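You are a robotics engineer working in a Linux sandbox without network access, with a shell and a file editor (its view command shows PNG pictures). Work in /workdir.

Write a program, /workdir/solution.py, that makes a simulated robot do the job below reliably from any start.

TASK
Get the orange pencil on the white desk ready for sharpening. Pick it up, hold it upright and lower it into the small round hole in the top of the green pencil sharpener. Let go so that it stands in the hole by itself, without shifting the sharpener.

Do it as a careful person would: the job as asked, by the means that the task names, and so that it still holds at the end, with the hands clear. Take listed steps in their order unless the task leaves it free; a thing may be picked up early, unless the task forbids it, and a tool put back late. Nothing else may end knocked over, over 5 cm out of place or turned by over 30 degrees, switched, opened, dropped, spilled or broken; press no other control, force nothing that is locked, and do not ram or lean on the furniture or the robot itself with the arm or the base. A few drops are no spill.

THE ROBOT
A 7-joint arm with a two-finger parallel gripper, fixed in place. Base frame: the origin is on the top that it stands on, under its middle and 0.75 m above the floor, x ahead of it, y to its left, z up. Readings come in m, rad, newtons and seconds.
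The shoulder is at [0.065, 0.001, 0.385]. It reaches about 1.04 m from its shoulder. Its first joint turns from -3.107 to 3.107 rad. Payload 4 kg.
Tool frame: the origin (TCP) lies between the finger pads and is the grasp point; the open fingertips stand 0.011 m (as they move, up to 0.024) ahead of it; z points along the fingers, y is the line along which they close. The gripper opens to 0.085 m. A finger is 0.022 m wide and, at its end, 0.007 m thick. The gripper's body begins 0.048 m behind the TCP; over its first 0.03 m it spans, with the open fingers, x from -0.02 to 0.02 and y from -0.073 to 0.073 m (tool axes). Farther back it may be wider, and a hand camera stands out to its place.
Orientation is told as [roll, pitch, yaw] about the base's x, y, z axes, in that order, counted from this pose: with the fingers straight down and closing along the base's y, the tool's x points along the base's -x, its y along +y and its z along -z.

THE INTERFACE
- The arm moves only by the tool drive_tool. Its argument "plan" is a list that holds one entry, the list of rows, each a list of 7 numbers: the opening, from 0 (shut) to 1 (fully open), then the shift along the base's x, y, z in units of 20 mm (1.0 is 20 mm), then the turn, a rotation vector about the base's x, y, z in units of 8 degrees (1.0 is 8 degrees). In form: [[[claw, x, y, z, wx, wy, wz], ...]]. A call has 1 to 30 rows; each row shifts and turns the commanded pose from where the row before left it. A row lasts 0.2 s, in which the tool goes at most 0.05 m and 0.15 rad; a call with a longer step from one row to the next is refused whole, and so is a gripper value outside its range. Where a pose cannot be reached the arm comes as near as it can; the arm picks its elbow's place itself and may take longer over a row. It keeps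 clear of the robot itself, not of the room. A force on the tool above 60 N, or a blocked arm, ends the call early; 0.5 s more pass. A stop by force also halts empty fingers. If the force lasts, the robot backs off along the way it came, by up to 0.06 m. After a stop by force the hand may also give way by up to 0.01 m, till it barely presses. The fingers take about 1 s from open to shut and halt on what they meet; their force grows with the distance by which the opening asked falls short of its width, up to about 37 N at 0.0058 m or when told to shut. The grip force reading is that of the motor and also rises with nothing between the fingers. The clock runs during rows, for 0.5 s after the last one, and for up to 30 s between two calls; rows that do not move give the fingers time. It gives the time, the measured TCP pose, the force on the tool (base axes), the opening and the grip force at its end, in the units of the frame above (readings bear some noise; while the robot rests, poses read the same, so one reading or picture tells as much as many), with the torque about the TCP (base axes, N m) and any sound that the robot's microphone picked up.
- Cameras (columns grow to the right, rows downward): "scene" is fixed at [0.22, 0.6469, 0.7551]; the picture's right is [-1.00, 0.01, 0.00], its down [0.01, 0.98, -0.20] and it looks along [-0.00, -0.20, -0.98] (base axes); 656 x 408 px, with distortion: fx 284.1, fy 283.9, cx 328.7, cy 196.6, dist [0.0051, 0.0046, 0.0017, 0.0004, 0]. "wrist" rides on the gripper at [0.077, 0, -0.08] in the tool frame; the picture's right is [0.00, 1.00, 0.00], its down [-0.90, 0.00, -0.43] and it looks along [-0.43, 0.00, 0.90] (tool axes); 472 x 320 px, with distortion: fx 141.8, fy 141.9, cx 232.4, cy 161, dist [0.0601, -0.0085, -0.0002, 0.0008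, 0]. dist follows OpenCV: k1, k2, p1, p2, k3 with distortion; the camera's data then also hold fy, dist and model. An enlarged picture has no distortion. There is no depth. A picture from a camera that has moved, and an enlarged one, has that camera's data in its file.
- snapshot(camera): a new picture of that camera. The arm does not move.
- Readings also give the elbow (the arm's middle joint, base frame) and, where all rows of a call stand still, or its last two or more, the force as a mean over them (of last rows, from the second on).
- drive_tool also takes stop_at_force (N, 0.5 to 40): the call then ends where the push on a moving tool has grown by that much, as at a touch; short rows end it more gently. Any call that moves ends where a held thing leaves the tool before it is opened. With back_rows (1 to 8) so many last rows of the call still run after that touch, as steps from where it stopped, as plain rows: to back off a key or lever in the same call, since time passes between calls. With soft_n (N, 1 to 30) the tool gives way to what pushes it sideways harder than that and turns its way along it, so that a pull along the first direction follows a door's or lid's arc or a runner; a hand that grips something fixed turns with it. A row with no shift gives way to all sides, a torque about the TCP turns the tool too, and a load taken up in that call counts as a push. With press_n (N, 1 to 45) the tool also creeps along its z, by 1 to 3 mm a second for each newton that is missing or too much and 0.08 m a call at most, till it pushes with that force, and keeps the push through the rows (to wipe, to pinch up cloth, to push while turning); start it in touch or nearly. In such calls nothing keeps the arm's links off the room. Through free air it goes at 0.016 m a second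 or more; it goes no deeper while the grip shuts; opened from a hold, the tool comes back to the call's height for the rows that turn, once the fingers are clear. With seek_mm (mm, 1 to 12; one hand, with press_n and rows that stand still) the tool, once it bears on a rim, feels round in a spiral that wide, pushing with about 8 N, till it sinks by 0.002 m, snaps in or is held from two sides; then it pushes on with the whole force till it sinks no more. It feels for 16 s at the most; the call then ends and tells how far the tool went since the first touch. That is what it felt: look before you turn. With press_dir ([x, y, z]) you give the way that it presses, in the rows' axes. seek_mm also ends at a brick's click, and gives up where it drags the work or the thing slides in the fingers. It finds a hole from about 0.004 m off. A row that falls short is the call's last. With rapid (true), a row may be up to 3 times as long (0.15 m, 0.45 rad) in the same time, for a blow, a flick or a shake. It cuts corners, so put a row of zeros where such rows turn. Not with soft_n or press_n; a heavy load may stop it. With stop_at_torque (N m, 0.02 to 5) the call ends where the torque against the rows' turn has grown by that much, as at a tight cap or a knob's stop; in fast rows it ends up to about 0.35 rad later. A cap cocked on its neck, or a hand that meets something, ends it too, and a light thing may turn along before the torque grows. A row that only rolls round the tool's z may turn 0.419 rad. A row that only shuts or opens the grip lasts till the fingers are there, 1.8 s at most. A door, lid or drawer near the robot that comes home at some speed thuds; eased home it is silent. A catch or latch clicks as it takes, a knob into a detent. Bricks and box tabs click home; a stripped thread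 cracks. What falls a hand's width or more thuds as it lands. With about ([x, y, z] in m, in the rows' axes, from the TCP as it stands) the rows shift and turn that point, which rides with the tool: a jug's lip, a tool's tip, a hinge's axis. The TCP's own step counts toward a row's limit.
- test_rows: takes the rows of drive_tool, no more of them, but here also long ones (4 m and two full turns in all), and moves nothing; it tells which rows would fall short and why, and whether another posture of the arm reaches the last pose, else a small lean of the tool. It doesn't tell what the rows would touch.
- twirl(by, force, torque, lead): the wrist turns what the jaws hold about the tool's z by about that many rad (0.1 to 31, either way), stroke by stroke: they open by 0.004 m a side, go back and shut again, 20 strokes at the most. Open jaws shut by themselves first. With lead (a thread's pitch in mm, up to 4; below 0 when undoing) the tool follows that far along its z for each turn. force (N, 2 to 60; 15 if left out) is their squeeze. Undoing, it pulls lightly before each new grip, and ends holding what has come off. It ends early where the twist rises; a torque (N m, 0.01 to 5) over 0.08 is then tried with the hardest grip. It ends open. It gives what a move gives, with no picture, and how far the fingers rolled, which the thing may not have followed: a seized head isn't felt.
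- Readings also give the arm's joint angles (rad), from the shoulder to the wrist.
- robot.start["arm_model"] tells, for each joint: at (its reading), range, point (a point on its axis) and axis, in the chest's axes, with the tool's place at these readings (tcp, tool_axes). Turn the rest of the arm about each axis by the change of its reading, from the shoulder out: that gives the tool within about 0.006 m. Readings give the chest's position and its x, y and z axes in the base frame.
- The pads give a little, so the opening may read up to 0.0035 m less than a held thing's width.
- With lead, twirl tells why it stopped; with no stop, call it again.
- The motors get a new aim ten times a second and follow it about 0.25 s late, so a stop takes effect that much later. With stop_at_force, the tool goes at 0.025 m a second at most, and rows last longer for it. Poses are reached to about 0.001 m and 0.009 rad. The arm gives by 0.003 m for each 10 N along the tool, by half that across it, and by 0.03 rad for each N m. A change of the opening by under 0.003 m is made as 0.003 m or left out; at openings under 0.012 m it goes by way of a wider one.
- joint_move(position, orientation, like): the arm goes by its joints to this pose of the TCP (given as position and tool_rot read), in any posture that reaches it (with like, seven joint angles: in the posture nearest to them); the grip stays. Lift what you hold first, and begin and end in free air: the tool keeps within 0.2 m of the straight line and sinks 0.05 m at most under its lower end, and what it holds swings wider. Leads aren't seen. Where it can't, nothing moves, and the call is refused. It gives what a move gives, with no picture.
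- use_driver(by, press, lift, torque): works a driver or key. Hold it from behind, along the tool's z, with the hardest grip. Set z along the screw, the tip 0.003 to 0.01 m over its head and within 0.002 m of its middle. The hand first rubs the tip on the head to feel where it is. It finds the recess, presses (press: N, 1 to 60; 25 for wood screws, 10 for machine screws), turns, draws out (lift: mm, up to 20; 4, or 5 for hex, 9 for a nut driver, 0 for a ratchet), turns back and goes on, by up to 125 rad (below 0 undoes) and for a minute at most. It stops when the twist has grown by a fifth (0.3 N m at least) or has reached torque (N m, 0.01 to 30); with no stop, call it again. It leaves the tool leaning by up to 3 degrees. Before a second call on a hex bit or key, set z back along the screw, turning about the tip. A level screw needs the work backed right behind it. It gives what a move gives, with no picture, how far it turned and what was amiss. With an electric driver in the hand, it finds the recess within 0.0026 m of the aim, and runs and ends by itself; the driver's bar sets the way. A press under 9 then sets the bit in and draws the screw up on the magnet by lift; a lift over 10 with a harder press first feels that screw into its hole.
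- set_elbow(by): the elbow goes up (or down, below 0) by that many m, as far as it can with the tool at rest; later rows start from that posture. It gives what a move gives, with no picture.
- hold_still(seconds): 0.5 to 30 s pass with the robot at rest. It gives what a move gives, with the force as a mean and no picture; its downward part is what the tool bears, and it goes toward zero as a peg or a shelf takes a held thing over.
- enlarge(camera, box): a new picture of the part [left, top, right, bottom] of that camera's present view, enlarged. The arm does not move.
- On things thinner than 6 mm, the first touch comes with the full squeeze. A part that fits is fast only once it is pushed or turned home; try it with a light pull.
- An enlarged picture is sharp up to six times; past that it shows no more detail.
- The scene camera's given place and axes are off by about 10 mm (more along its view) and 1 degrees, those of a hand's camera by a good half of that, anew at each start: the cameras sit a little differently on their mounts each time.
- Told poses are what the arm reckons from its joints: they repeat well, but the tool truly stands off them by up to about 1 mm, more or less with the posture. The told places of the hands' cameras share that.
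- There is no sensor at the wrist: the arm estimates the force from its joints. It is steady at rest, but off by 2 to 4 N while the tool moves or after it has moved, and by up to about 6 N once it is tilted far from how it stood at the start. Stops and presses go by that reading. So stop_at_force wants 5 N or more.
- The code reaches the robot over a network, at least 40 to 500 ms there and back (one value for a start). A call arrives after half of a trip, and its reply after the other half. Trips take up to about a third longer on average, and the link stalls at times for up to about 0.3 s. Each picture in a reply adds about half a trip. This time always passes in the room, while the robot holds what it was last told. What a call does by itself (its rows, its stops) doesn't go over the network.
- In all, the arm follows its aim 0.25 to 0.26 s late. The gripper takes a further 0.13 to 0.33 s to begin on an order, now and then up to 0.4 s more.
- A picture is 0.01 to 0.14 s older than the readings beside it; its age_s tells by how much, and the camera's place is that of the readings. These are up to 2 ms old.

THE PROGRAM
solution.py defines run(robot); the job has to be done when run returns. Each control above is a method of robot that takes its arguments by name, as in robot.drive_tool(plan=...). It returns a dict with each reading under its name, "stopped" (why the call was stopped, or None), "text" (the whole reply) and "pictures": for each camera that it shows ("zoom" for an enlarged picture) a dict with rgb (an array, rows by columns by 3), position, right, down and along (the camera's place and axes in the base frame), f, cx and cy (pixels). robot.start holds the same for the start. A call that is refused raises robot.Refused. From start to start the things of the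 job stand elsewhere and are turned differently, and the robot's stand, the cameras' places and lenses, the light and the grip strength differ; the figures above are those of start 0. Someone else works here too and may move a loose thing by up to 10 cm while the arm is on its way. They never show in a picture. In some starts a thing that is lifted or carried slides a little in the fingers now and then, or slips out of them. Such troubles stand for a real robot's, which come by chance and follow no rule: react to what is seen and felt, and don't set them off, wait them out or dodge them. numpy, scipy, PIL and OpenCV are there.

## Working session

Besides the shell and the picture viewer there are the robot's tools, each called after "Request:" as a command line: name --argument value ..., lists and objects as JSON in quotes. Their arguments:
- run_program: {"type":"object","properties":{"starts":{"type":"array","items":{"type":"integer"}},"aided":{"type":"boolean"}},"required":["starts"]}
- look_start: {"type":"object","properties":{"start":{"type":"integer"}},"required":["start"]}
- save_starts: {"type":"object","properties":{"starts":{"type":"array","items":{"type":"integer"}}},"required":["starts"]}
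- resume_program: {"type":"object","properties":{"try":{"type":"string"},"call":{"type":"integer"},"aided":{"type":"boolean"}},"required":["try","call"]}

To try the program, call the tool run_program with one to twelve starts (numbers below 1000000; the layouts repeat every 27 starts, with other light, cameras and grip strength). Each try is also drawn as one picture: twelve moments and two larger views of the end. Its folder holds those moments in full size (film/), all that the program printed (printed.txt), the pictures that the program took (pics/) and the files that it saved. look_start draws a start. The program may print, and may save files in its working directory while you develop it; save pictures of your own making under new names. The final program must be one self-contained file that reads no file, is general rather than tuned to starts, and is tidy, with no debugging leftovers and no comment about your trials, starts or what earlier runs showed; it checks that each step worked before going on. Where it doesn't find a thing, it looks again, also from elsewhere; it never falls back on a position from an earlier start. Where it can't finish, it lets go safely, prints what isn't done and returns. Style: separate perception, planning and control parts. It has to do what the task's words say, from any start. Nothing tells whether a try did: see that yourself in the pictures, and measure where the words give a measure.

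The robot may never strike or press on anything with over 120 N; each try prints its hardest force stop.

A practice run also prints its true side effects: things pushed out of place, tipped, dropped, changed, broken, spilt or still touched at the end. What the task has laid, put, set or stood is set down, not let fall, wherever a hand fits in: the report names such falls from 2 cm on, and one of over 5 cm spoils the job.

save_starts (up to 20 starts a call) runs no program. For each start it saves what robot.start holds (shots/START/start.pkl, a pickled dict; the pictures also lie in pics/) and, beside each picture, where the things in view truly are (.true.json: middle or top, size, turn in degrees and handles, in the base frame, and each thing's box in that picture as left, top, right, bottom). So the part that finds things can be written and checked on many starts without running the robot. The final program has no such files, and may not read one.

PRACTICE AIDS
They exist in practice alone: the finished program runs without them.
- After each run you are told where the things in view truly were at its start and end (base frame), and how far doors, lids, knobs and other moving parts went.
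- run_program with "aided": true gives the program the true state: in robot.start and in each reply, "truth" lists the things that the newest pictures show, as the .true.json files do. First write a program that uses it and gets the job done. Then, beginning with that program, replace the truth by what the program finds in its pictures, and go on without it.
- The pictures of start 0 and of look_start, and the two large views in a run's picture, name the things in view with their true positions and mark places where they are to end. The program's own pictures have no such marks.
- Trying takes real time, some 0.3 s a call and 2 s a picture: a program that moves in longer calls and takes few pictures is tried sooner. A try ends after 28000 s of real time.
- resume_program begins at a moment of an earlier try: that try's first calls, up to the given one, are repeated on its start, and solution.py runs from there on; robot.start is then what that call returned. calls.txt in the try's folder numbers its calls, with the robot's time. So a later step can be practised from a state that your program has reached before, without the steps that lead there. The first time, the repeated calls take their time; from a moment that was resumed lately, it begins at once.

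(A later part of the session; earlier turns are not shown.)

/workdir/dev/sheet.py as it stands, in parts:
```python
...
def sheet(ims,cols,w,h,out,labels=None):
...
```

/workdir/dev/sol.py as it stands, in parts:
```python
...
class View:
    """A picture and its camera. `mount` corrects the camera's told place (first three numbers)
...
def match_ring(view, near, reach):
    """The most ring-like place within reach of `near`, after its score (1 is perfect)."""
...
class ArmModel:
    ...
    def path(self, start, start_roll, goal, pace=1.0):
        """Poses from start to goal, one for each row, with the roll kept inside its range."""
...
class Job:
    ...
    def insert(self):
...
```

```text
........................................................................................................................

start 3: the program ran to its end; ended at 324 s after 260 calls; force stops 0; side effects: none; picture: runs/006_start3/film.png
truly, at the start (base frame, m): pencil middle [0.44, 0.609, 0.004], turned -130.0 degrees; sharpener hole top [0.265, 0.407, 0.085], turned 45.0 degrees; sharpener crank middle [0.223, 0.365, 0.122], turned to 0.0 degrees (shut 0.0, open 360.0); pencil sharpener middle [0.265, 0.407, 0.063], turned -135.0 degrees; shavings drawer middle [0.239, 0.432, 0.028], slid to 0.0 (shut 0.0, open 0.052); banded card bundle middle [0.596, 0.5, 0.025], turned -143.0 degrees; banded card bundle middle [0.571, 0.532, 0.025], turned -143.0 degrees; card tray middle [0.573, 0.53, 0.025], turned -143.0 degrees; banded card bundle middle [0.547, 0.564, 0.025], turned -143.0 degrees; banded card bundle middle [0.523, 0.596, 0.025], turned -143.0 degrees; paper floor lamp middle [0.516, -0.12, 0.105], turned -45.0 degrees
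truly, at the end (base frame, m): pencil middle [0.433, 0.614, 0.004], turned -128.0 degrees; sharpener hole top [0.265, 0.407, 0.085], turned 45.0 degrees; banded card bundle middle [0.518, 0.602, 0.025], turned -144.0 degrees; eraser middle [0.353, 0.636, 0.006], turned -115.0 degrees; banded card bundle middle [0.542, 0.57, 0.025], turned -144.0 degrees; banded card bundle middle [0.566, 0.538, 0.025], turned -144.0 degrees; card tray middle [0.567, 0.536, 0.025], turned -144.0 degrees; banded card bundle middle [0.589, 0.505, 0.025], turned -144.0 degrees; pencil sharpener middle [0.265, 0.407, 0.063], turned -135.0 degrees; shavings drawer middle [0.239, 0.432, 0.028], slid to 0.0 (shut 0.0, open 0.052); studded box lid middle [0.595, 0.822, 0.142], turned -135.0 degrees; studded box middle [0.595, 0.822, 0.078], turned -135.0 degrees; paper carton middle [0.583, 0.824, 0.258], turned -135.0 degrees; sharpener crank middle [0.223, 0.365, 0.122], turned to -0.0 degrees (shut 0.0, open 360.0); paper carton lid middle [0.583, 0.824, 0.342], turned -135.0 degrees
truly, parts that move: sharpener crank turns from 0 (shut) to 360 (open) degrees: 0 at the start, 0 to 0 on the way, -0 at the end; shavings drawer slides from 0 (shut) to 52 (open) mm: 0 at the start, 0 to 0 on the way, 0 at the end
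, 0.58, 0.63, 1.26, 2.82] model [0.58, 1.22, 3.0]  
* pick held tip [65.9  0.9 22.1] mid [-20.1   1.5  21.8] back [-1000.      7.5    -3. ] | base tip [379.4 550.3  33.9] mid [432.2 618.2  33.9] back [614.1 789.2   0. ] | tip-mouth [115.4 143.3 -91.6] TRUE [0.434, 0.617, 0.035] yaw -128.0 tilt 160 z [0.03, 0.04]
* plan_side az-45 114 scene az-45 55
  #251 ['hover'] rows 29 t 306.1 p [244.3 411.1 243.3] F [0.7, 2.4, -3.1] w 0.0064/28 q [1.87, 1.23, 0.18, 1.47, 0.95, 1.69, 0.45] model [1.45, 1.81, 0.39]  
* watch_sharpener False True
* TROUBLE in ['insert', 'hover', 'refine_mouth'] the hole is not under the pencil
A step failed: the hole is not under the pencil.
  #256 ['back_off'] rows 5 t 309.0 p [244.5 410.9 282. ] F [0.8, 2.5, -3.8] w 0.0064/28 q [1.87, 1.15, 0.18, 1.51, 0.97, 1.71, 0.49] model [1.48, 1.83, 0.43]  
  #257 ['put_back'] rows 29 t 315.5 p [420.3 598.8  77.3] F [-0.4, 0.5, -2.4] w 0.0064/27 q [0.88, 1.37, -0.64, 0.59, 0.66, 1.3, 2.81] model [0.59, 1.25, 3.01]  
  #258 ['put_back'] rows 17 t 319.6 p [420.6 598.8  29.6] F [-0.1, 0.0, -0.2] w 0.0064/27 q [0.89, 1.45, -0.62, 0.58, 0.66, 1.24, 2.81] model [0.57, 1.19, 3.01]  
  #259 ['back_off'] rows 1 t 320.8 p [420.6 598.8  29.5] F [-0.1, -0.1, -0.1] w 0.0200/0 q [0.89, 1.45, -0.62, 0.58, 0.66, 1.24, 2.81] model [0.57, 1.19, 3.01]  
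  #260 ['back_off'] rows 10 t 323.5 p [420.5 598.5 129.1] F [-0.9, 2.0, -1.1] w 0.0200/0 q [0.88, 1.3, -0.64, 0.59, 0.63, 1.37, 2.81] model [0.58, 1.32, 3.01]  
Not done: the pencil is not standing in the sharpener.
........................................................................................................................
........................................................................................................................
........................................................................................................................
........................................................................................................................
........................................................................................................................
........................................................................................................................
........................................................................................................................
........................................................................................................................

start 4: the program ran to its end; ended at 78 s after 76 calls; force stops 0; side effects: none; picture: runs/006_start4/film.png
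truly, at the start (base frame, m): pencil middle [0.399, 0.63, 0.004], turned 138.0 degrees; sharpener hole top [0.265, 0.336, 0.085], turned 45.0 degrees; sharpener crank middle [0.223, 0.294, 0.122], turned to 0.0 degrees (shut 0.0, open 360.0); pencil sharpener middle [0.265, 0.336, 0.063], turned -135.0 degrees; shavings drawer middle [0.239, 0.362, 0.028], slid to 0.0 (shut 0.0, open 0.052); eraser middle [0.353, 0.566, 0.006], turned -115.0 degrees
truly, at the end (base frame, m): pencil middle [0.274, 0.334, 0.17], turned 160.0 degrees; sharpener hole top [0.265, 0.336, 0.085], turned 45.0 degrees; sharpener crank middle [0.223, 0.294, 0.122], turned to 0.0 degrees (shut 0.0, open 360.0); pencil sharpener middle [0.265, 0.336, 0.063], turned -135.0 degrees; shavings drawer middle [0.239, 0.362, 0.028], slid to 0.0 (shut 0.0, open 0.052); eraser middle [0.353, 0.566, 0.006], turned -115.0 degrees
truly, parts that move: sharpener crank turns from 0 (shut) to 360 (open) degrees: 0 at the start, 0 to 0 on the way, 0 at the end; shavings drawer slides from 0 (shut) to 52 (open) mm: 0 at the start, 0 to 0 on the way, 0 at the end
 ] mid [268.2 336.2 222. ] back [  -2.5   -2.9 1000. ] | tip-mouth [ 0.7 -0.2  9.6] TRUE [0.267, 0.336, 0.227] yaw -172.0 tilt 90 z [0.141, 0.313]
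  #67 ['insert'] rows 8 t 63.0 p [245.4 347.5 211.5] F [-1.9, -0.8, -0.8] w 0.0064/29 q [1.88, 1.08, 0.22, 1.7, 0.78, 1.41, 0.43] model [1.68, 1.54, 0.32]  
  #68 ['insert'] rows 9 t 65.4 p [245.3 347.8 197.2] F [-1.9, -0.8, -0.4] w 0.0064/29 q [1.88, 1.11, 0.21, 1.69, 0.79, 1.4, 0.41] model [1.67, 1.53, 0.31]  
  #69 ['insert'] rows 12 t 68.4 p [245.3 348.1 177.7] F [-0.5, -1.3, -0.9] w 0.0064/30 q [1.88, 1.15, 0.21, 1.67, 0.78, 1.38, 0.39] model [1.65, 1.51, 0.28]  
  #70 ['back_off'] rows 1 t 69.8 p [245.2 348.1 177.7] F [-1.1, -0.8, -0.8] w 0.0200/0 q [1.87, 1.15, 0.21, 1.67, 0.78, 1.37, 0.39] model [1.66, 1.5, 0.28]  
  #71 ['back_off'] rows 1 t 71.2 p [245.2 348.1 177.6] F [-1.1, -0.8, -0.9] w 0.0600/0 q [1.87, 1.15, 0.21, 1.67, 0.78, 1.37, 0.39] model [1.66, 1.5, 0.28]  
  #72 ['back_off'] rows 7 t 73.2 p [199.9 369.5 188. ] F [0.5, 0.4, -2.2] w 0.0600/0 q [1.89, 1.15, 0.12, 1.57, 0.76, 1.52, 0.4] model [1.55, 1.59, 0.34]  
  #73 ['back_off'] rows 9 t 75.6 p [199.8 369.8 281.5] F [-2.1, -1.5, -1.1] w 0.0600/0 q [1.89, 0.95, 0.12, 1.61, 0.78, 1.62, 0.5] model [1.6, 1.69, 0.45]  
  #74 ['stands_in_hole'] rows 5 t 77.7 p [152.8 383.9 335.7] F [-0.1, 1.6, -2.0] w 0.0600/0 q [1.76, 0.62, -0.07, 1.58, 0.64, 1.57, 0.42] model [1.57, 1.56, 0.44]  
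* stands_in_hole TrueTRUE [0.274, 0.334, 0.17] yaw 160.0 tilt 82 z [0.085, 0.256]
The pencil stands in the sharpener.
........................................................................................................................
........................................................................................................................
........................................................................................................................
........................................................................................................................
........................................................................................................................
........................................................................................................................
........................................................................................................................
........................................................................................................................

start 5: the program ran to its end; ended at 80 s after 80 calls; force stops 0; side effects: none; picture: runs/006_start5/film.png
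truly, at the start (base frame, m): pencil middle [0.381, 0.658, 0.004], turned 115.0 degrees; sharpener hole top [0.265, 0.336, 0.085], turned 45.0 degrees; sharpener crank middle [0.223, 0.294, 0.122], turned to 0.0 degrees (shut 0.0, open 360.0); pencil sharpener middle [0.265, 0.336, 0.063], turned -135.0 degrees; paper floor lamp middle [0.516, -0.191, 0.105], turned -45.0 degrees; shavings drawer middle [0.239, 0.362, 0.028], slid to 0.0 (shut 0.0, open 0.052)
truly, at the end (base frame, m): pencil middle [0.265, 0.329, 0.171], turned 88.0 degrees; sharpener hole top [0.265, 0.336, 0.085], turned 45.0 degrees; sharpener crank middle [0.223, 0.294, 0.122], turned to -0.0 degrees (shut 0.0, open 360.0); pencil sharpener middle [0.265, 0.336, 0.063], turned -135.0 degrees; shavings drawer middle [0.239, 0.362, 0.028], slid to 0.0 (shut 0.0, open 0.052); eraser middle [0.353, 0.566, 0.006], turned -115.0 degrees
truly, parts that move: sharpener crank turns from 0 (shut) to 360 (open) degrees: 0 at the start, 0 to 0 on the way, -0 at the end; shavings drawer slides from 0 (shut) to 52 (open) mm: 0 at the start, 0 to 0 on the way, 0 at the end; desk left drawer slides from 0 (shut) to 320 (open) mm: 0 at the start, 0 to 0 on the way, 0 at the end
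[266.1 336.3 139.8] mid [265.5 336.6 225.8] back [  -7.3    2.7 1000. ] | tip-mouth [ 0.6 -0.  13.3] TRUE [0.266, 0.335, 0.23] yaw 126.0 tilt 90 z [0.144, 0.316]
  #71 ['insert'] rows 10 t 64.9 p [244.8 344.1 210.7] F [0.4, -1.0, 2.2] w 0.0075/30 q [1.89, 0.96, 0.21, 1.84, 0.83, 1.24, 0.41] model [1.81, 1.37, 0.32]  
  #72 ['insert'] rows 8 t 67.1 p [244.8 343.8 197.3] F [-0.4, -0.3, 2.8] w 0.0075/30 q [1.88, 0.99, 0.21, 1.82, 0.83, 1.23, 0.39] model [1.8, 1.36, 0.3]  
  #73 ['insert'] rows 12 t 70.1 p [244.7 343.6 175.7] F [0.9, -0.1, 1.0] w 0.0075/30 q [1.89, 1.05, 0.2, 1.82, 0.84, 1.21, 0.35] model [1.8, 1.34, 0.26]  
  #74 ['back_off'] rows 1 t 71.3 p [244.7 343.7 175.7] F [0.9, -0.2, 1.1] w 0.0200/0 q [1.89, 1.05, 0.2, 1.82, 0.84, 1.21, 0.35] model [1.8, 1.34, 0.26]  
  #75 ['back_off'] rows 1 t 73.0 p [244.7 343.7 175.7] F [0.9, -0.1, 1.2] w 0.0601/0 q [1.89, 1.05, 0.2, 1.82, 0.84, 1.21, 0.35] model [1.8, 1.34, 0.26]  
  #76 ['back_off'] rows 7 t 75.0 p [197.6 360.9 186. ] F [1.2, -1.1, 0.7] w 0.0601/0 q [1.91, 1.04, 0.1, 1.72, 0.8, 1.35, 0.36] model [1.7, 1.42, 0.31]  
  #77 ['back_off'] rows 9 t 77.4 p [198.1 361.  281.4] F [-0.5, -0.4, -0.5] w 0.0601/0 q [1.9, 0.83, 0.09, 1.75, 0.8, 1.49, 0.48] model [1.73, 1.54, 0.45]  
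  #78 ['stands_in_hole'] rows 5 t 79.5 p [145.9 371.6 335.5] F [0.8, -1.8, -0.5] w 0.0601/0 q [1.72, 0.58, -0.19, 1.68, 0.71, 1.55, 0.38] model [1.67, 1.5, 0.46]  
* stands_in_hole TrueTRUE [0.265, 0.329, 0.171] yaw 88.0 tilt 88 z [0.085, 0.257]
The pencil stands in the sharpener.
........................................................................................................................
........................................................................................................................
........................................................................................................................
........................................................................................................................
........................................................................................................................
........................................................................................................................
........................................................................................................................
........................................................................................................................

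start 6: the program ran to its end; ended at 280 s after 214 calls; force stops 0; side effects: none; picture: runs/006_start6/film.png
truly, at the start (base frame, m): pencil middle [0.374, 0.687, 0.004], turned -55.0 degrees; sharpener hole top [0.265, 0.336, 0.085], turned 45.0 degrees; sharpener crank middle [0.223, 0.294, 0.122], turned to 0.0 degrees (shut 0.0, open 360.0); shavings drawer middle [0.239, 0.362, 0.028], slid to 0.0 (shut 0.0, open 0.052); pencil sharpener middle [0.265, 0.336, 0.063], turned -135.0 degrees
truly, at the end (base frame, m): pencil middle [0.313, 0.666, 0.004], turned 143.0 degrees; sharpener hole top [0.265, 0.336, 0.085], turned 45.0 degrees; eraser middle [0.354, 0.566, 0.006], turned -115.0 degrees; studded box lid middle [0.595, 0.751, 0.142], turned -135.0 degrees; paper carton middle [0.583, 0.753, 0.258], turned -135.0 degrees; studded box middle [0.595, 0.751, 0.078], turned -135.0 degrees; shavings drawer middle [0.239, 0.362, 0.028], slid to 0.0 (shut 0.0, open 0.052); pencil sharpener middle [0.265, 0.336, 0.063], turned -135.0 degrees; card tray middle [0.573, 0.46, 0.025], turned -143.0 degrees; paper carton lid middle [0.583, 0.753, 0.342], turned -135.0 degrees; sharpener crank middle [0.223, 0.294, 0.122], turned to 0.0 degrees (shut 0.0, open 360.0)
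truly, parts that move: sharpener crank turns from 0 (shut) to 360 (open) degrees: 0 at the start, 0 to 0 on the way, 0 at the end; shavings drawer slides from 0 (shut) to 52 (open) mm: 0 at the start, 0 to 0 on the way, 0 at the end; desk left drawer slides from 0 (shut) to 320 (open) mm: 0 at the start, 0 to 0 on the way, 0 at the end
281/0 q [1.09, 1.22, -0.01, 0.7, -0.27, 1.19, 1.5] model [0.73, 1.18, 1.49]  
  #204 ['approach'] rows 4 t 266.9 p [311.3 663.3  84.5] F [-0.9, -1.1, -0.8] w 0.0281/0 q [1.09, 1.28, -0.01, 0.7, -0.27, 1.14, 1.5] model [0.73, 1.12, 1.51]  
  #205 ['approach'] rows 10 t 269.7 p [311.  663.8  39.3] F [0.3, -1.5, -1.2] w 0.0281/0 q [1.1, 1.35, 0.01, 0.68, -0.3, 1.09, 1.53] model [0.71, 1.07, 1.52]  
  #208 ['approach'] rows 4 t 272.0 p [314.5 665.4  31.3] F [-0.1, -1.4, -0.8] w 0.0281/0 q [1.1, 1.37, 0.01, 0.66, -0.3, 1.09, 1.53] model [0.68, 1.07, 1.53]  
  #209 ['approach'] rows 4 t 273.5 p [313.9 664.9  26.4] F [-0.5, -0.8, -0.4] w 0.0281/0 q [1.1, 1.38, 0.01, 0.66, -0.3, 1.08, 1.53] model [0.69, 1.06, 1.53]  
* approach tip [246.2 717.1   3.7] mid [314.6 664.9   3.7] back [ 794.9 -606.8    0. ]TRUE [0.313, 0.666, 0.004] yaw 143.0 tilt 111 z [-0.002, 0.009]
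  #210 ['pick'] rows 1 t 275.0 p [314.  665.   26.7] F [-1.1, -0.7, -0.7] w 0.0078/28 q [1.09, 1.37, 0.01, 0.67, -0.31, 1.07, 1.53] model [0.69, 1.06, 1.53]  
* TROUBLE in ['pick'] the pencil does not show between the fingers
A step failed: the pencil does not show between the fingers.
  #213 ['back_off'] rows 1 t 277.2 p [314.  665.   26.6] F [-1.2, -0.7, -0.9] w 0.0204/0 q [1.09, 1.37, 0.01, 0.67, -0.31, 1.07, 1.53] model [0.69, 1.06, 1.53]  
  #214 ['back_off'] rows 10 t 279.9 p [314.5 664.  125.9] F [0.8, 1.0, 0.3] w 0.0204/0 q [1.09, 1.22, -0.0, 0.68, -0.28, 1.2, 1.49] model [0.71, 1.18, 1.49]  
Not done: the pencil is not standing in the sharpener.
........................................................................................................................
........................................................................................................................
........................................................................................................................
........................................................................................................................
........................................................................................................................
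........................................................................................................................
........................................................................................................................
........................................................................................................................

start 8: the program ran to its end; ended at 272 s after 246 calls; force stops 0; side effects: none; picture: runs/006_start8/film.png
truly, at the start (base frame, m): pencil middle [0.29, 0.711, 0.004], turned 11.0 degrees; sharpener hole top [0.23, 0.371, 0.085], turned 45.0 degrees; sharpener crank middle [0.188, 0.33, 0.122], turned to 0.0 degrees (shut 0.0, open 360.0); pencil sharpener middle [0.23, 0.371, 0.063], turned -135.0 degrees; shavings drawer middle [0.204, 0.397, 0.028], slid to 0.0 (shut 0.0, open 0.052); banded card bundle middle [0.536, 0.497, 0.025], turned -143.0 degrees; banded card bundle middle [0.512, 0.529, 0.025], turned -143.0 degrees; banded card bundle middle [0.56, 0.465, 0.025], turned -143.0 degrees; banded card bundle middle [0.488, 0.56, 0.025], turned -143.0 degrees; card tray middle [0.537, 0.495, 0.025], turned -143.0 degrees; eraser middle [0.318, 0.601, 0.006], turned -115.0 degrees
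truly, at the end (base frame, m): pencil middle [0.284, 0.642, 0.004], turned 11.0 degrees; sharpener hole top [0.23, 0.371, 0.085], turned 45.0 degrees; eraser middle [0.318, 0.601, 0.006], turned -115.0 degrees; banded card bundle middle [0.488, 0.56, 0.025], turned -143.0 degrees; banded card bundle middle [0.512, 0.529, 0.025], turned -143.0 degrees; shavings drawer middle [0.204, 0.397, 0.028], slid to 0.0 (shut 0.0, open 0.052); pencil sharpener middle [0.23, 0.371, 0.063], turned -135.0 degrees; banded card bundle middle [0.536, 0.497, 0.025], turned -143.0 degrees; studded box lid middle [0.56, 0.786, 0.142], turned -135.0 degrees; card tray middle [0.537, 0.495, 0.025], turned -143.0 degrees; paper carton middle [0.548, 0.788, 0.258], turned -135.0 degrees; studded box middle [0.56, 0.786, 0.078], turned -135.0 degrees; sharpener crank middle [0.188, 0.33, 0.122], turned to 0.0 degrees (shut 0.0, open 360.0); banded card bundle middle [0.56, 0.465, 0.025], turned -143.0 degrees; paper carton lid middle [0.548, 0.788, 0.342], turned -135.0 degrees
truly, parts that move: sharpener crank turns from 0 (shut) to 360 (open) degrees: 0 at the start, 0 to 0 on the way, 0 at the end; shavings drawer slides from 0 (shut) to 52 (open) mm: 0 at the start, 0 to 0 on the way, 0 at the end
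 3 t 252.6 p [251.9 397.1 279.7] F [-0.7, 0.2, -0.9] w 0.0069/40 q [0.7, 0.85, 0.27, 1.67, -1.03, 1.62, -0.44] model [1.67, 1.47, -0.53]  
* plan_side az-45 -74 scene az-45 45
  #235 ['hover'] rows 3 t 253.8 p [252.5 359.8 262. ] F [-0.3, -0.3, 0.9] w 0.0069/40 q [0.58, 0.99, 0.22, 1.66, -0.99, 1.74, -0.32] model [1.66, 1.61, -0.41]  
* watch_sharpener False True
* TROUBLE in ['insert', 'hover', 'refine_mouth'] the hole is not under the pencil
A step failed: the hole is not under the pencil.
  #241 ['back_off'] rows 3 t 255.6 p [252.7 360.1 279.2] F [-0.4, -0.8, -0.9] w 0.0069/40 q [0.58, 0.95, 0.22, 1.66, -0.98, 1.75, -0.35] model [1.66, 1.62, -0.43]  
  #242 ['put_back'] rows 30 t 262.2 p [286.1 642.8 152.6] F [0.1, -1.7, -0.9] w 0.0069/39 q [1.59, 1.09, 0.61, 1.03, -0.35, 1.0, -0.93] model [1.0, 1.0, -1.3]  
  #243 ['put_back'] rows 4 t 263.6 p [285.6 643.3  77.4] F [-0.5, -0.8, -1.9] w 0.0069/40 q [1.58, 1.2, 0.58, 1.04, -0.37, 0.88, -0.95] model [1.01, 0.88, -1.34]  
  #244 ['put_back'] rows 18 t 267.8 p [285.7 642.9  30.4] F [0.3, -1.4, -1.7] w 0.0069/40 q [1.57, 1.28, 0.56, 1.03, -0.38, 0.81, -0.96] model [1.0, 0.82, -1.37]  
  #245 ['back_off'] rows 1 t 269.0 p [285.7 642.9  30.4] F [0.3, -1.4, -1.6] w 0.0200/0 q [1.57, 1.28, 0.56, 1.03, -0.38, 0.81, -0.96] model [1.0, 0.82, -1.37]  
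  #246 ['back_off'] rows 10 t 271.6 p [285.4 643.  129.9] F [0.0, -1.0, -2.4] w 0.0200/0 q [1.59, 1.13, 0.61, 1.04, -0.36, 0.96, -0.93] model [1.01, 0.96, -1.31]  
Not done: the pencil is not standing in the sharpener.
........................................................................................................................
........................................................................................................................
........................................................................................................................
........................................................................................................................
........................................................................................................................
........................................................................................................................
........................................................................................................................
........................................................................................................................

start 11: the program ran to its end; ended at 291 s after 265 calls; force stops 0; side effects: none; picture: runs/006_start11/film.png
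truly, at the start (base frame, m): pencil middle [0.307, 0.676, 0.004], turned 154.0 degrees; sharpener hole top [0.194, 0.336, 0.085], turned 45.0 degrees; sharpener crank middle [0.153, 0.294, 0.122], turned to 0.0 degrees (shut 0.0, open 360.0); pencil sharpener middle [0.194, 0.336, 0.063], turned -135.0 degrees; shavings drawer middle [0.169, 0.362, 0.028], slid to 0.0 (shut 0.0, open 0.052); eraser middle [0.283, 0.566, 0.006], turned -115.0 degrees
truly, at the end (base frame, m): pencil middle [0.277, 0.624, 0.004], turned 133.0 degrees; sharpener hole top [0.194, 0.336, 0.085], turned 45.0 degrees; eraser middle [0.282, 0.565, 0.006], turned -115.0 degrees; studded box lid middle [0.525, 0.751, 0.142], turned -135.0 degrees; paper carton middle [0.513, 0.753, 0.258], turned -135.0 degrees; studded box middle [0.525, 0.751, 0.078], turned -135.0 degrees; shavings drawer middle [0.169, 0.362, 0.028], slid to 0.0 (shut 0.0, open 0.052); card tray middle [0.502, 0.46, 0.025], turned -143.0 degrees; pencil sharpener middle [0.194, 0.336, 0.063], turned -135.0 degrees; paper carton lid middle [0.513, 0.753, 0.342], turned -135.0 degrees; sharpener crank middle [0.153, 0.294, 0.122], turned to 0.0 degrees (shut 0.0, open 360.0)
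truly, parts that move: sharpener crank turns from 0 (shut) to 360 (open) degrees: 0 at the start, 0 to 0 on the way, 0 at the end; shavings drawer slides from 0 (shut) to 52 (open) mm: 0 at the start, 0 to 0 on the way, 0 at the end
53 ['back_off'] rows 3 t 270.0 p [212.7 323.3 279. ] F [1.9, -1.6, -0.6] w 0.0064/23 q [0.65, 0.92, 0.34, 1.81, -0.95, 1.78, -0.18] model [1.82, 1.58, -0.32]  
* plan_side az-45 -71 scene az-45 -5
  #254 ['hover'] rows 2 t 271.1 p [212.5 323.5 259.5] F [0.9, -1.1, -1.7] w 0.0064/23 q [0.64, 0.96, 0.33, 1.81, -0.95, 1.75, -0.15] model [1.81, 1.56, -0.3]  
* watch_sharpener False True
* TROUBLE in ['insert', 'hover', 'refine_mouth'] the hole is not under the pencil
A step failed: the hole is not under the pencil.
  #260 ['back_off'] rows 3 t 273.1 p [212.5 323.4 278.7] F [0.5, -1.4, -0.9] w 0.0064/24 q [0.66, 0.93, 0.35, 1.81, -0.95, 1.78, -0.17] model [1.82, 1.58, -0.32]  
  #261 ['put_back'] rows 30 t 279.7 p [257.1 539.3 134.3] F [0.4, -1.1, -0.6] w 0.0064/24 q [1.03, 0.96, 0.17, 1.43, -0.86, 1.01, 1.01] model [1.44, 0.92, 0.91]  
  #262 ['put_back'] rows 13 t 282.9 p [275.3 626.6  77.4] F [0.5, 0.7, 0.6] w 0.0064/23 q [1.2, 1.13, 0.17, 1.1, -0.52, 0.89, 1.52] model [1.1, 0.85, 1.4]  
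  #263 ['put_back'] rows 18 t 287.1 p [275.5 625.6  29.6] F [0.7, -1.1, 0.3] w 0.0064/24 q [1.2, 1.2, 0.16, 1.09, -0.55, 0.83, 1.55] model [1.09, 0.78, 1.43]  
  #264 ['back_off'] rows 1 t 288.3 p [275.4 625.6  29.6] F [0.9, -1.1, 0.3] w 0.0200/0 q [1.2, 1.2, 0.16, 1.09, -0.55, 0.83, 1.55] model [1.09, 0.78, 1.43]  
  #265 ['back_off'] rows 10 t 290.9 p [275.5 626.1 129.5] F [0.2, 0.2, -0.2] w 0.0200/0 q [1.21, 1.04, 0.2, 1.1, -0.51, 0.98, 1.49] model [1.1, 0.93, 1.37]  
Not done: the pencil is not standing in the sharpener.
........................................................................................................................
........................................................................................................................
........................................................................................................................
........................................................................................................................
........................................................................................................................
........................................................................................................................
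........................................................................................................................
........................................................................................................................

start 12: the program ran to its end; ended at 543 s after 499 calls; force stops 0; side effects: none; picture: runs/006_start12/film.png
truly, at the start (base frame, m): pencil middle [0.404, 0.591, 0.004], turned -116.0 degrees; sharpener hole top [0.23, 0.371, 0.085], turned 45.0 degrees; sharpener crank middle [0.188, 0.33, 0.122], turned to 0.0 degrees (shut 0.0, open 360.0); pencil sharpener middle [0.23, 0.371, 0.063], turned -135.0 degrees; shavings drawer middle [0.204, 0.397, 0.028], slid to 0.0 (shut 0.0, open 0.052); eraser middle [0.318, 0.601, 0.006], turned -115.0 degrees
truly, at the end (base frame, m): pencil middle [0.393, 0.596, 0.004], turned -117.0 degrees; banded card bundle middle [0.488, 0.561, 0.025], turned -143.0 degrees; eraser middle [0.318, 0.601, 0.006], turned -115.0 degrees; banded card bundle middle [0.512, 0.529, 0.025], turned -143.0 degrees; paper carton middle [0.548, 0.789, 0.258], turned -135.0 degrees; banded card bundle middle [0.536, 0.497, 0.025], turned -143.0 degrees; studded box lid middle [0.56, 0.786, 0.142], turned -135.0 degrees; card tray middle [0.537, 0.495, 0.025], turned -143.0 degrees; paper carton lid middle [0.548, 0.789, 0.342], turned -135.0 degrees; banded card bundle middle [0.56, 0.465, 0.025], turned -143.0 degrees; studded box middle [0.56, 0.786, 0.078], turned -135.0 degrees; pencil sharpener middle [0.23, 0.371, 0.063], turned -135.0 degrees; shavings drawer middle [0.204, 0.397, 0.028], slid to 0.0 (shut 0.0, open 0.052)
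truly, parts that move: sharpener crank turns from 0 (shut) to 360 (open) degrees: 0 at the start, 0 to 0 on the way, 0 at the end; shavings drawer slides from 0 (shut) to 52 (open) mm: 0 at the start, 0 to 0 on the way, 0 at the end
ows 6 t 527.2 p [391.7 587.7 125.6] F [0.3, -0.1, -3.0] w 0.0279/0 q [0.92, 1.39, -0.87, 0.47, 0.85, 1.57, 2.97] model [0.5, 1.47, -3.12]  
* plan_grasp st 0.090 lean 7 w 0.028 off 0.000 gap 0.0132
  #486 ['approach'] rows 2 t 528.5 p [391.5 587.8 125.5] F [0.2, 0.0, -2.9] w 0.0279/0 q [0.92, 1.39, -0.87, 0.46, 0.85, 1.57, 2.97] model [0.49, 1.48, -3.12]  
  #487 ['approach'] rows 1 t 529.8 p [391.5 587.9 125.5] F [0.2, 0.0, -3.0] w 0.0401/0 q [0.92, 1.39, -0.87, 0.46, 0.85, 1.57, 2.97] model [0.49, 1.48, -3.12]  
* watch_sharpener False True
  #493 ['approach'] rows 1 t 532.9 p [391.4 587.9 125.5] F [0.2, 0.0, -3.0] w 0.0279/0 q [0.92, 1.39, -0.87, 0.46, 0.85, 1.57, 2.97] model [0.49, 1.48, -3.12]  
  #494 ['approach'] rows 4 t 534.5 p [392.6 587.5  85.4] F [-1.5, 0.6, -3.1] w 0.0279/0 q [0.91, 1.44, -0.85, 0.48, 0.85, 1.51, 2.97] model [0.51, 1.41, -3.12]  
  #495 ['approach'] rows 10 t 537.2 p [391.9 588.4  41.1] F [-2.3, -2.0, -2.4] w 0.0279/0 q [0.92, 1.5, -0.84, 0.47, 0.85, 1.45, 2.97] model [0.49, 1.36, -3.12]  
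  #498 ['approach'] rows 6 t 539.8 p [392.4 588.7 125.8] F [-0.7, 0.6, -1.3] w 0.0279/0 q [0.92, 1.4, -0.89, 0.45, 0.86, 1.58, 2.97] model [0.48, 1.48, -3.12]  
* TROUBLE in ['pick', 'approach'] the pencil does not stay in place
A step failed: the pencil does not stay in place.
  #499 ['back_off'] rows 10 t 542.5 p [391.4 587.8 225. ] F [-0.5, 0.4, -1.3] w 0.0279/0 q [0.98, 1.31, -0.87, 0.27, 0.83, 1.78, 3.06] model [0.31, 1.72, -3.11]  
Not done: the pencil is not standing in the sharpener.
........................................................................................................................
........................................................................................................................
........................................................................................................................
........................................................................................................................
........................................................................................................................
........................................................................................................................
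........................................................................................................................
........................................................................................................................

start 15: the program ran to its end; ended at 295 s after 251 calls; force stops 0; side effects: none; picture: runs/006_start15/film.png
truly, at the start (base frame, m): pencil middle [0.298, 0.699, 0.004], turned -45.0 degrees; sharpener hole top [0.23, 0.371, 0.085], turned 45.0 degrees; sharpener crank middle [0.188, 0.33, 0.122], turned to 0.0 degrees (shut 0.0, open 360.0)
truly, at the end (base frame, m): pencil middle [0.229, 0.362, 0.17], turned 80.0 degrees; sharpener hole top [0.23, 0.371, 0.085], turned 45.0 degrees; sharpener crank middle [0.188, 0.33, 0.122], turned to 0.0 degrees (shut 0.0, open 360.0); pencil sharpener middle [0.23, 0.371, 0.063], turned -135.0 degrees; shavings drawer middle [0.204, 0.397, 0.028], slid to 0.0 (shut 0.0, open 0.052); eraser middle [0.318, 0.601, 0.006], turned -115.0 degrees
truly, parts that move: sharpener crank turns from 0 (shut) to 360 (open) degrees: 0 at the start, 0 to 0 on the way, 0 at the end; shavings drawer slides from 0 (shut) to 52 (open) mm: 0 at the start, 0 to 0 on the way, 0 at the end
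220.8] back [   2.2   -8.8 1000. ] | tip-mouth [ 0.1  0.4 10.4] TRUE [0.23, 0.372, 0.226] yaw 139.0 tilt 90 z [0.14, 0.312]
  #242 ['insert'] rows 9 t 280.4 p [208.  378.5 185.6] F [-3.0, -2.8, -3.5] w 0.0068/30 q [1.87, 1.15, 0.04, 1.63, 0.9, 1.5, 0.33] model [1.63, 1.53, 0.31]  
  #243 ['insert'] rows 9 t 282.9 p [208.3 378.1 171.7] F [-1.8, -2.1, -2.5] w 0.0068/30 q [1.87, 1.17, 0.04, 1.63, 0.9, 1.49, 0.31] model [1.62, 1.52, 0.29]  
  #244 ['insert'] rows 12 t 285.9 p [208.2 379.7 151.6] F [-2.8, -2.7, -2.8] w 0.0068/30 q [1.88, 1.22, 0.05, 1.59, 0.89, 1.47, 0.31] model [1.59, 1.51, 0.28]  
  #245 ['back_off'] rows 1 t 287.2 p [208.5 379.3 151.3] F [-2.9, -2.6, -2.8] w 0.0200/0 q [1.88, 1.22, 0.05, 1.59, 0.89, 1.47, 0.31] model [1.59, 1.51, 0.28]  
  #246 ['back_off'] rows 1 t 288.6 p [208.5 379.3 151.3] F [-3.1, -2.8, -2.8] w 0.0600/0 q [1.88, 1.22, 0.05, 1.59, 0.89, 1.47, 0.31] model [1.59, 1.51, 0.28]  
  #247 ['back_off'] rows 7 t 290.6 p [160.  395.6 162.1] F [-1.0, -3.0, -4.5] w 0.0600/0 q [1.88, 1.23, -0.07, 1.49, 0.89, 1.63, 0.31] model [1.48, 1.6, 0.34]  
  #248 ['back_off'] rows 10 t 293.2 p [160.6 395.5 262.2] F [-1.8, -1.8, -4.5] w 0.0600/0 q [1.87, 1.02, -0.08, 1.56, 0.89, 1.72, 0.41] model [1.55, 1.69, 0.45]  
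  #249 ['stands_in_hole'] rows 6 t 295.1 p [114.2 406.  334.5] F [-0.8, -0.9, -3.0] w 0.0600/0 q [1.78, 0.67, -0.17, 1.5, 0.68, 1.65, 0.38] model [1.49, 1.61, 0.45]  
* stands_in_hole TrueTRUE [0.229, 0.362, 0.17] yaw 80.0 tilt 94 z [0.084, 0.256]
The pencil stands in the sharpener.
........................................................................................................................
........................................................................................................................
........................................................................................................................
........................................................................................................................
........................................................................................................................
........................................................................................................................
........................................................................................................................
........................................................................................................................

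start 20: the program ran to its end; ended at 304 s after 226 calls; force stops 0; side effects: none; picture: runs/006_start20/film.png
truly, at the start (base frame, m): pencil middle [0.44, 0.619, 0.004], turned -128.0 degrees; sharpener hole top [0.265, 0.407, 0.085], turned 45.0 degrees; sharpener crank middle [0.223, 0.365, 0.122], turned to 0.0 degrees (shut 0.0, open 360.0); pencil sharpener middle [0.265, 0.407, 0.063], turned -135.0 degrees; paper floor lamp middle [0.516, -0.12, 0.105], turned -45.0 degrees; banded card bundle middle [0.596, 0.5, 0.025], turned -143.0 degrees; shavings drawer middle [0.239, 0.432, 0.028], slid to 0.0 (shut 0.0, open 0.052); banded card bundle middle [0.571, 0.532, 0.025], turned -143.0 degrees; card tray middle [0.573, 0.53, 0.025], turned -143.0 degrees; banded card bundle middle [0.547, 0.564, 0.025], turned -143.0 degrees
truly, at the end (base frame, m): pencil middle [0.383, 0.5, 0.004], turned -148.0 degrees; sharpener hole top [0.265, 0.407, 0.085], turned 45.0 degrees; pencil sharpener middle [0.265, 0.407, 0.063], turned -135.0 degrees; eraser middle [0.353, 0.636, 0.006], turned -115.0 degrees; shavings drawer middle [0.239, 0.432, 0.028], slid to 0.0 (shut 0.0, open 0.052); sharpener crank middle [0.223, 0.365, 0.122], turned to -0.0 degrees (shut 0.0, open 360.0); banded card bundle middle [0.523, 0.596, 0.025], turned -143.0 degrees; banded card bundle middle [0.547, 0.564, 0.025], turned -143.0 degrees; banded card bundle middle [0.571, 0.532, 0.025], turned -143.0 degrees; card tray middle [0.573, 0.53, 0.025], turned -143.0 degrees; banded card bundle middle [0.596, 0.5, 0.025], turned -143.0 degrees; paper carton middle [0.583, 0.824, 0.258], turned -135.0 degrees; studded box lid middle [0.595, 0.822, 0.142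], turned -135.0 degrees; studded box middle [0.595, 0.822, 0.078], turned -135.0 degrees; paper carton lid middle [0.583, 0.824, 0.342], turned -135.0 degrees
truly, parts that move: sharpener crank turns from 0 (shut) to 360 (open) degrees: 0 at the start, 0 to 0 on the way, -0 at the end; shavings drawer slides from 0 (shut) to 52 (open) mm: 0 at the start, 0 to 0 on the way, 0 at the end
4.3 -92.5] TRUE [0.438, 0.627, 0.033] yaw -130.0 tilt 18 z [0.028, 0.039]
* plan_side az-45 114 scene az-45 -12
  #214 ['hover'] rows 28 t 291.1 p [246.8 415.  247. ] F [-0.3, -3.2, 0.4] w 0.0065/43 q [1.89, 1.22, 0.22, 1.46, 0.93, 1.67, 0.5] model [1.44, 1.81, 0.42]  
* watch_sharpener False True
* TROUBLE in ['insert', 'hover', 'refine_mouth'] the hole is not under the pencil
A step failed: the hole is not under the pencil.
  #219 ['back_off'] rows 5 t 294.8 p [247.1 415.2 284.1] F [-1.7, -3.1, -0.8] w 0.0065/43 q [1.89, 1.15, 0.23, 1.49, 0.95, 1.69, 0.54] model [1.47, 1.84, 0.46]  
* plan_side az-45 114 scene az-45 -12
  #220 ['hover'] rows 3 t 296.3 p [247.6 415.3 246.3] F [-1.4, -2.9, -0.9] w 0.0065/43 q [1.89, 1.23, 0.22, 1.46, 0.94, 1.67, 0.5] model [1.43, 1.81, 0.42]  
* watch_sharpener False True
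* TROUBLE in ['insert', 'hover', 'refine_mouth'] the hole is not under the pencil
A step failed: the hole is not under the pencil.
  #225 ['back_off'] rows 5 t 300.0 p [247.7 415.8 284. ] F [0.0, -0.4, -2.0] w 0.0065/43 q [1.89, 1.15, 0.22, 1.49, 0.96, 1.69, 0.54] model [1.46, 1.84, 0.46]  
  #226 ['put_back'] rows 28 t 303.8 p [347.3 524.1 170.1] F [0.2, 0.0, 0.8] w 0.0000/35 q [1.31, 1.04, -0.19, 1.21, 0.9, 1.27, 1.77] model [1.19, 1.2, 1.85] stopped in row 16: the held thing left the tool; the commanded pose is now the measured one 
* TROUBLE in ['put_back'] stopped in row 16: the held thing left the tool; the commanded pose is now the measured one
Not done: the pencil is not standing in the sharpener.
........................................................................................................................
........................................................................................................................
........................................................................................................................
........................................................................................................................
........................................................................................................................
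........................................................................................................................
........................................................................................................................
........................................................................................................................
```

```bash
cd /workdir
for s in 0 1 2 3 4 5 6 8 11 12 15 20; do echo "== $s: $(grep -a '^\* TROUBLE' runs/006_start$s/printed.txt | sed 's/.*\] //' | cut -c1-60 | sort | uniq -c | tr -s ' ' | tr '\n' ';')"; grep -a 'plan_grasp' runs/006_start$s/printed.txt | head -2; done
cat > dev/lg.py <<'EOF'
import pickle,sys
sys.path.insert(0,'dev')
from sol import *
from sheet import sheet
np.set_printoptions(precision=2,suppress=True,linewidth=170)
def load(r): return pickle.load(open(f'runs/{r}/log.pkl','rb'))['log']
def V(e): return View(e['pic'],e['mount'],e['gains'])
def sel(L,ctx,cam='wrist',kind='enlarge'): return [e for e in L if e['ctx'].endswith(ctx) and e['cam']==cam and e['kind']==kind]
def truth(e,name): return next((t for t in e['truth'] or [] if t['name']==name),None)
EOF
cat > dev/a1.py <<'EOF'
from lg import *
ims=[];lab=[]
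for s in (0,3,8,11,20,4):
    L=load(f'006_start{s}')
    e=sel(L,'refine_mouth/sight_mouth',kind='snapshot')[0]; ims.append(e['pic']['rgb']); lab.append(s)
    e=sel(L,'refine_mouth/sight_mouth')[0]; ims.append(e['pic']['rgb']); lab.append(s)
    print(s,match_ring(V(e),e['mouth'],.03),e['mouth'])
sheet(ims,4,400,280,'dev/o.png',lab)
EOF
python dev/a1.py
```

```text
== 0:  1 stopped in row 17: the arm was blocked (arm near the robot's; 6 the arm fell short of its aim; 1 the hole is not under the pencil; 1 the pencil does not stay in place; 1 the pencil is no longer under the hand;
* plan_grasp st 0.090 lean 22 w 0.028 off 0.000 gap 0.0082
* plan_grasp st 0.100 lean 22 w 0.028 off 0.000 gap 0.0090
== 1: 
* plan_grasp st 0.090 lean 15 w 0.028 off 0.000 gap 0.0231
* plan_grasp st 0.090 lean 15 w 0.028 off 0.000 gap 0.0212
== 2:  1 stopped in row 10: the held thing left the tool; the command; 1 stopped in row 20: the held thing left the tool; the command; 1 stopped in row 5: the held thing left the tool; the commande; 5 the pencil's point does not show;
* plan_grasp st 0.090 lean 15 w 0.028 off 0.000 gap 0.0250
* plan_grasp st 0.090 lean 15 w 0.028 off 0.000 gap 0.0310
== 3:  1 the arm fell short of its aim; 1 the fingers closed on nothing; 7 the hole is not under the pencil;
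* plan_grasp st 0.070 lean 0 w 0.020 off 0.000 gap 0.0082
* plan_grasp st 0.070 lean 0 w 0.028 off 0.000 gap 0.0110
== 4: 
* plan_grasp st 0.090 lean 15 w 0.040 off -0.012 gap 0.0090
== 5: 
* plan_grasp st 0.090 lean 22 w 0.028 off 0.000 gap 0.0090
== 6:  1 stopped in row 5: the held thing left the tool; the commande; 1 stopped in row 6: the held thing left the tool; the commande; 4 the arm fell short of its aim; 1 the hole is not under the pencil; 1 the pencil does not show between the fingers; 2 the pencil's point does not show;
* plan_grasp st 0.070 lean 0 w 0.085 off 0.035 gap 0.0090
* plan_grasp st 0.090 lean 0 w 0.028 off 0.000 gap 0.0229
== 8:  1 the arm fell short of its aim; 5 the hole is not under the pencil; 2 the pencil is no longer under the hand;
* plan_grasp st 0.090 lean 22 w 0.020 off 0.000 gap 0.0095
* plan_grasp st 0.090 lean 22 w 0.020 off 0.000 gap 0.0092
== 11:  1 stopped in row 5: the held thing left the tool; the commande; 1 stopped in row 8: the held thing left the tool; the commande; 6 the hole is not under the pencil;
* plan_grasp st 0.080 lean 0 w 0.060 off -0.022 gap 0.0070
* plan_grasp st 0.090 lean 15 w 0.028 off 0.000 gap 0.0259
== 12:  1 the arm fell short of its aim; 2 the hole is not under the pencil; 5 the pencil does not stay in place;
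* plan_grasp st 0.090 lean 7 w 0.040 off 0.012 gap 0.0095
* plan_grasp st 0.090 lean 0 w 0.020 off 0.000 gap 0.0187
== 15:  4 the arm fell short of its aim; 1 the pencil is no longer under the hand; 2 the pencil's point does not show;
* plan_grasp st 0.080 lean 0 w 0.040 off 0.012 gap 0.0311
* plan_grasp st 0.080 lean 0 w 0.040 off 0.012 gap 0.0304
== 20:  1 stopped in row 16: the held thing left the tool; the command; 8 the hole is not under the pencil;
* plan_grasp st 0.070 lean 0 w 0.040 off 0.012 gap 0.0058
* plan_grasp st 0.080 lean 0 w 0.020 off 0.000 gap -0.0013Traceback (most recent call last):
  File "/workdir/dev/a1.py", line 6, in <module>
    e=sel(L,'refine_mouth/sight_mouth')[0]; ims.append(e['pic']['rgb']); lab.append(s)
      ~~~~~~~~~~~~~~~~~~~~~~~~~~~~~~~~~^^^
IndexError: list index out of range
```

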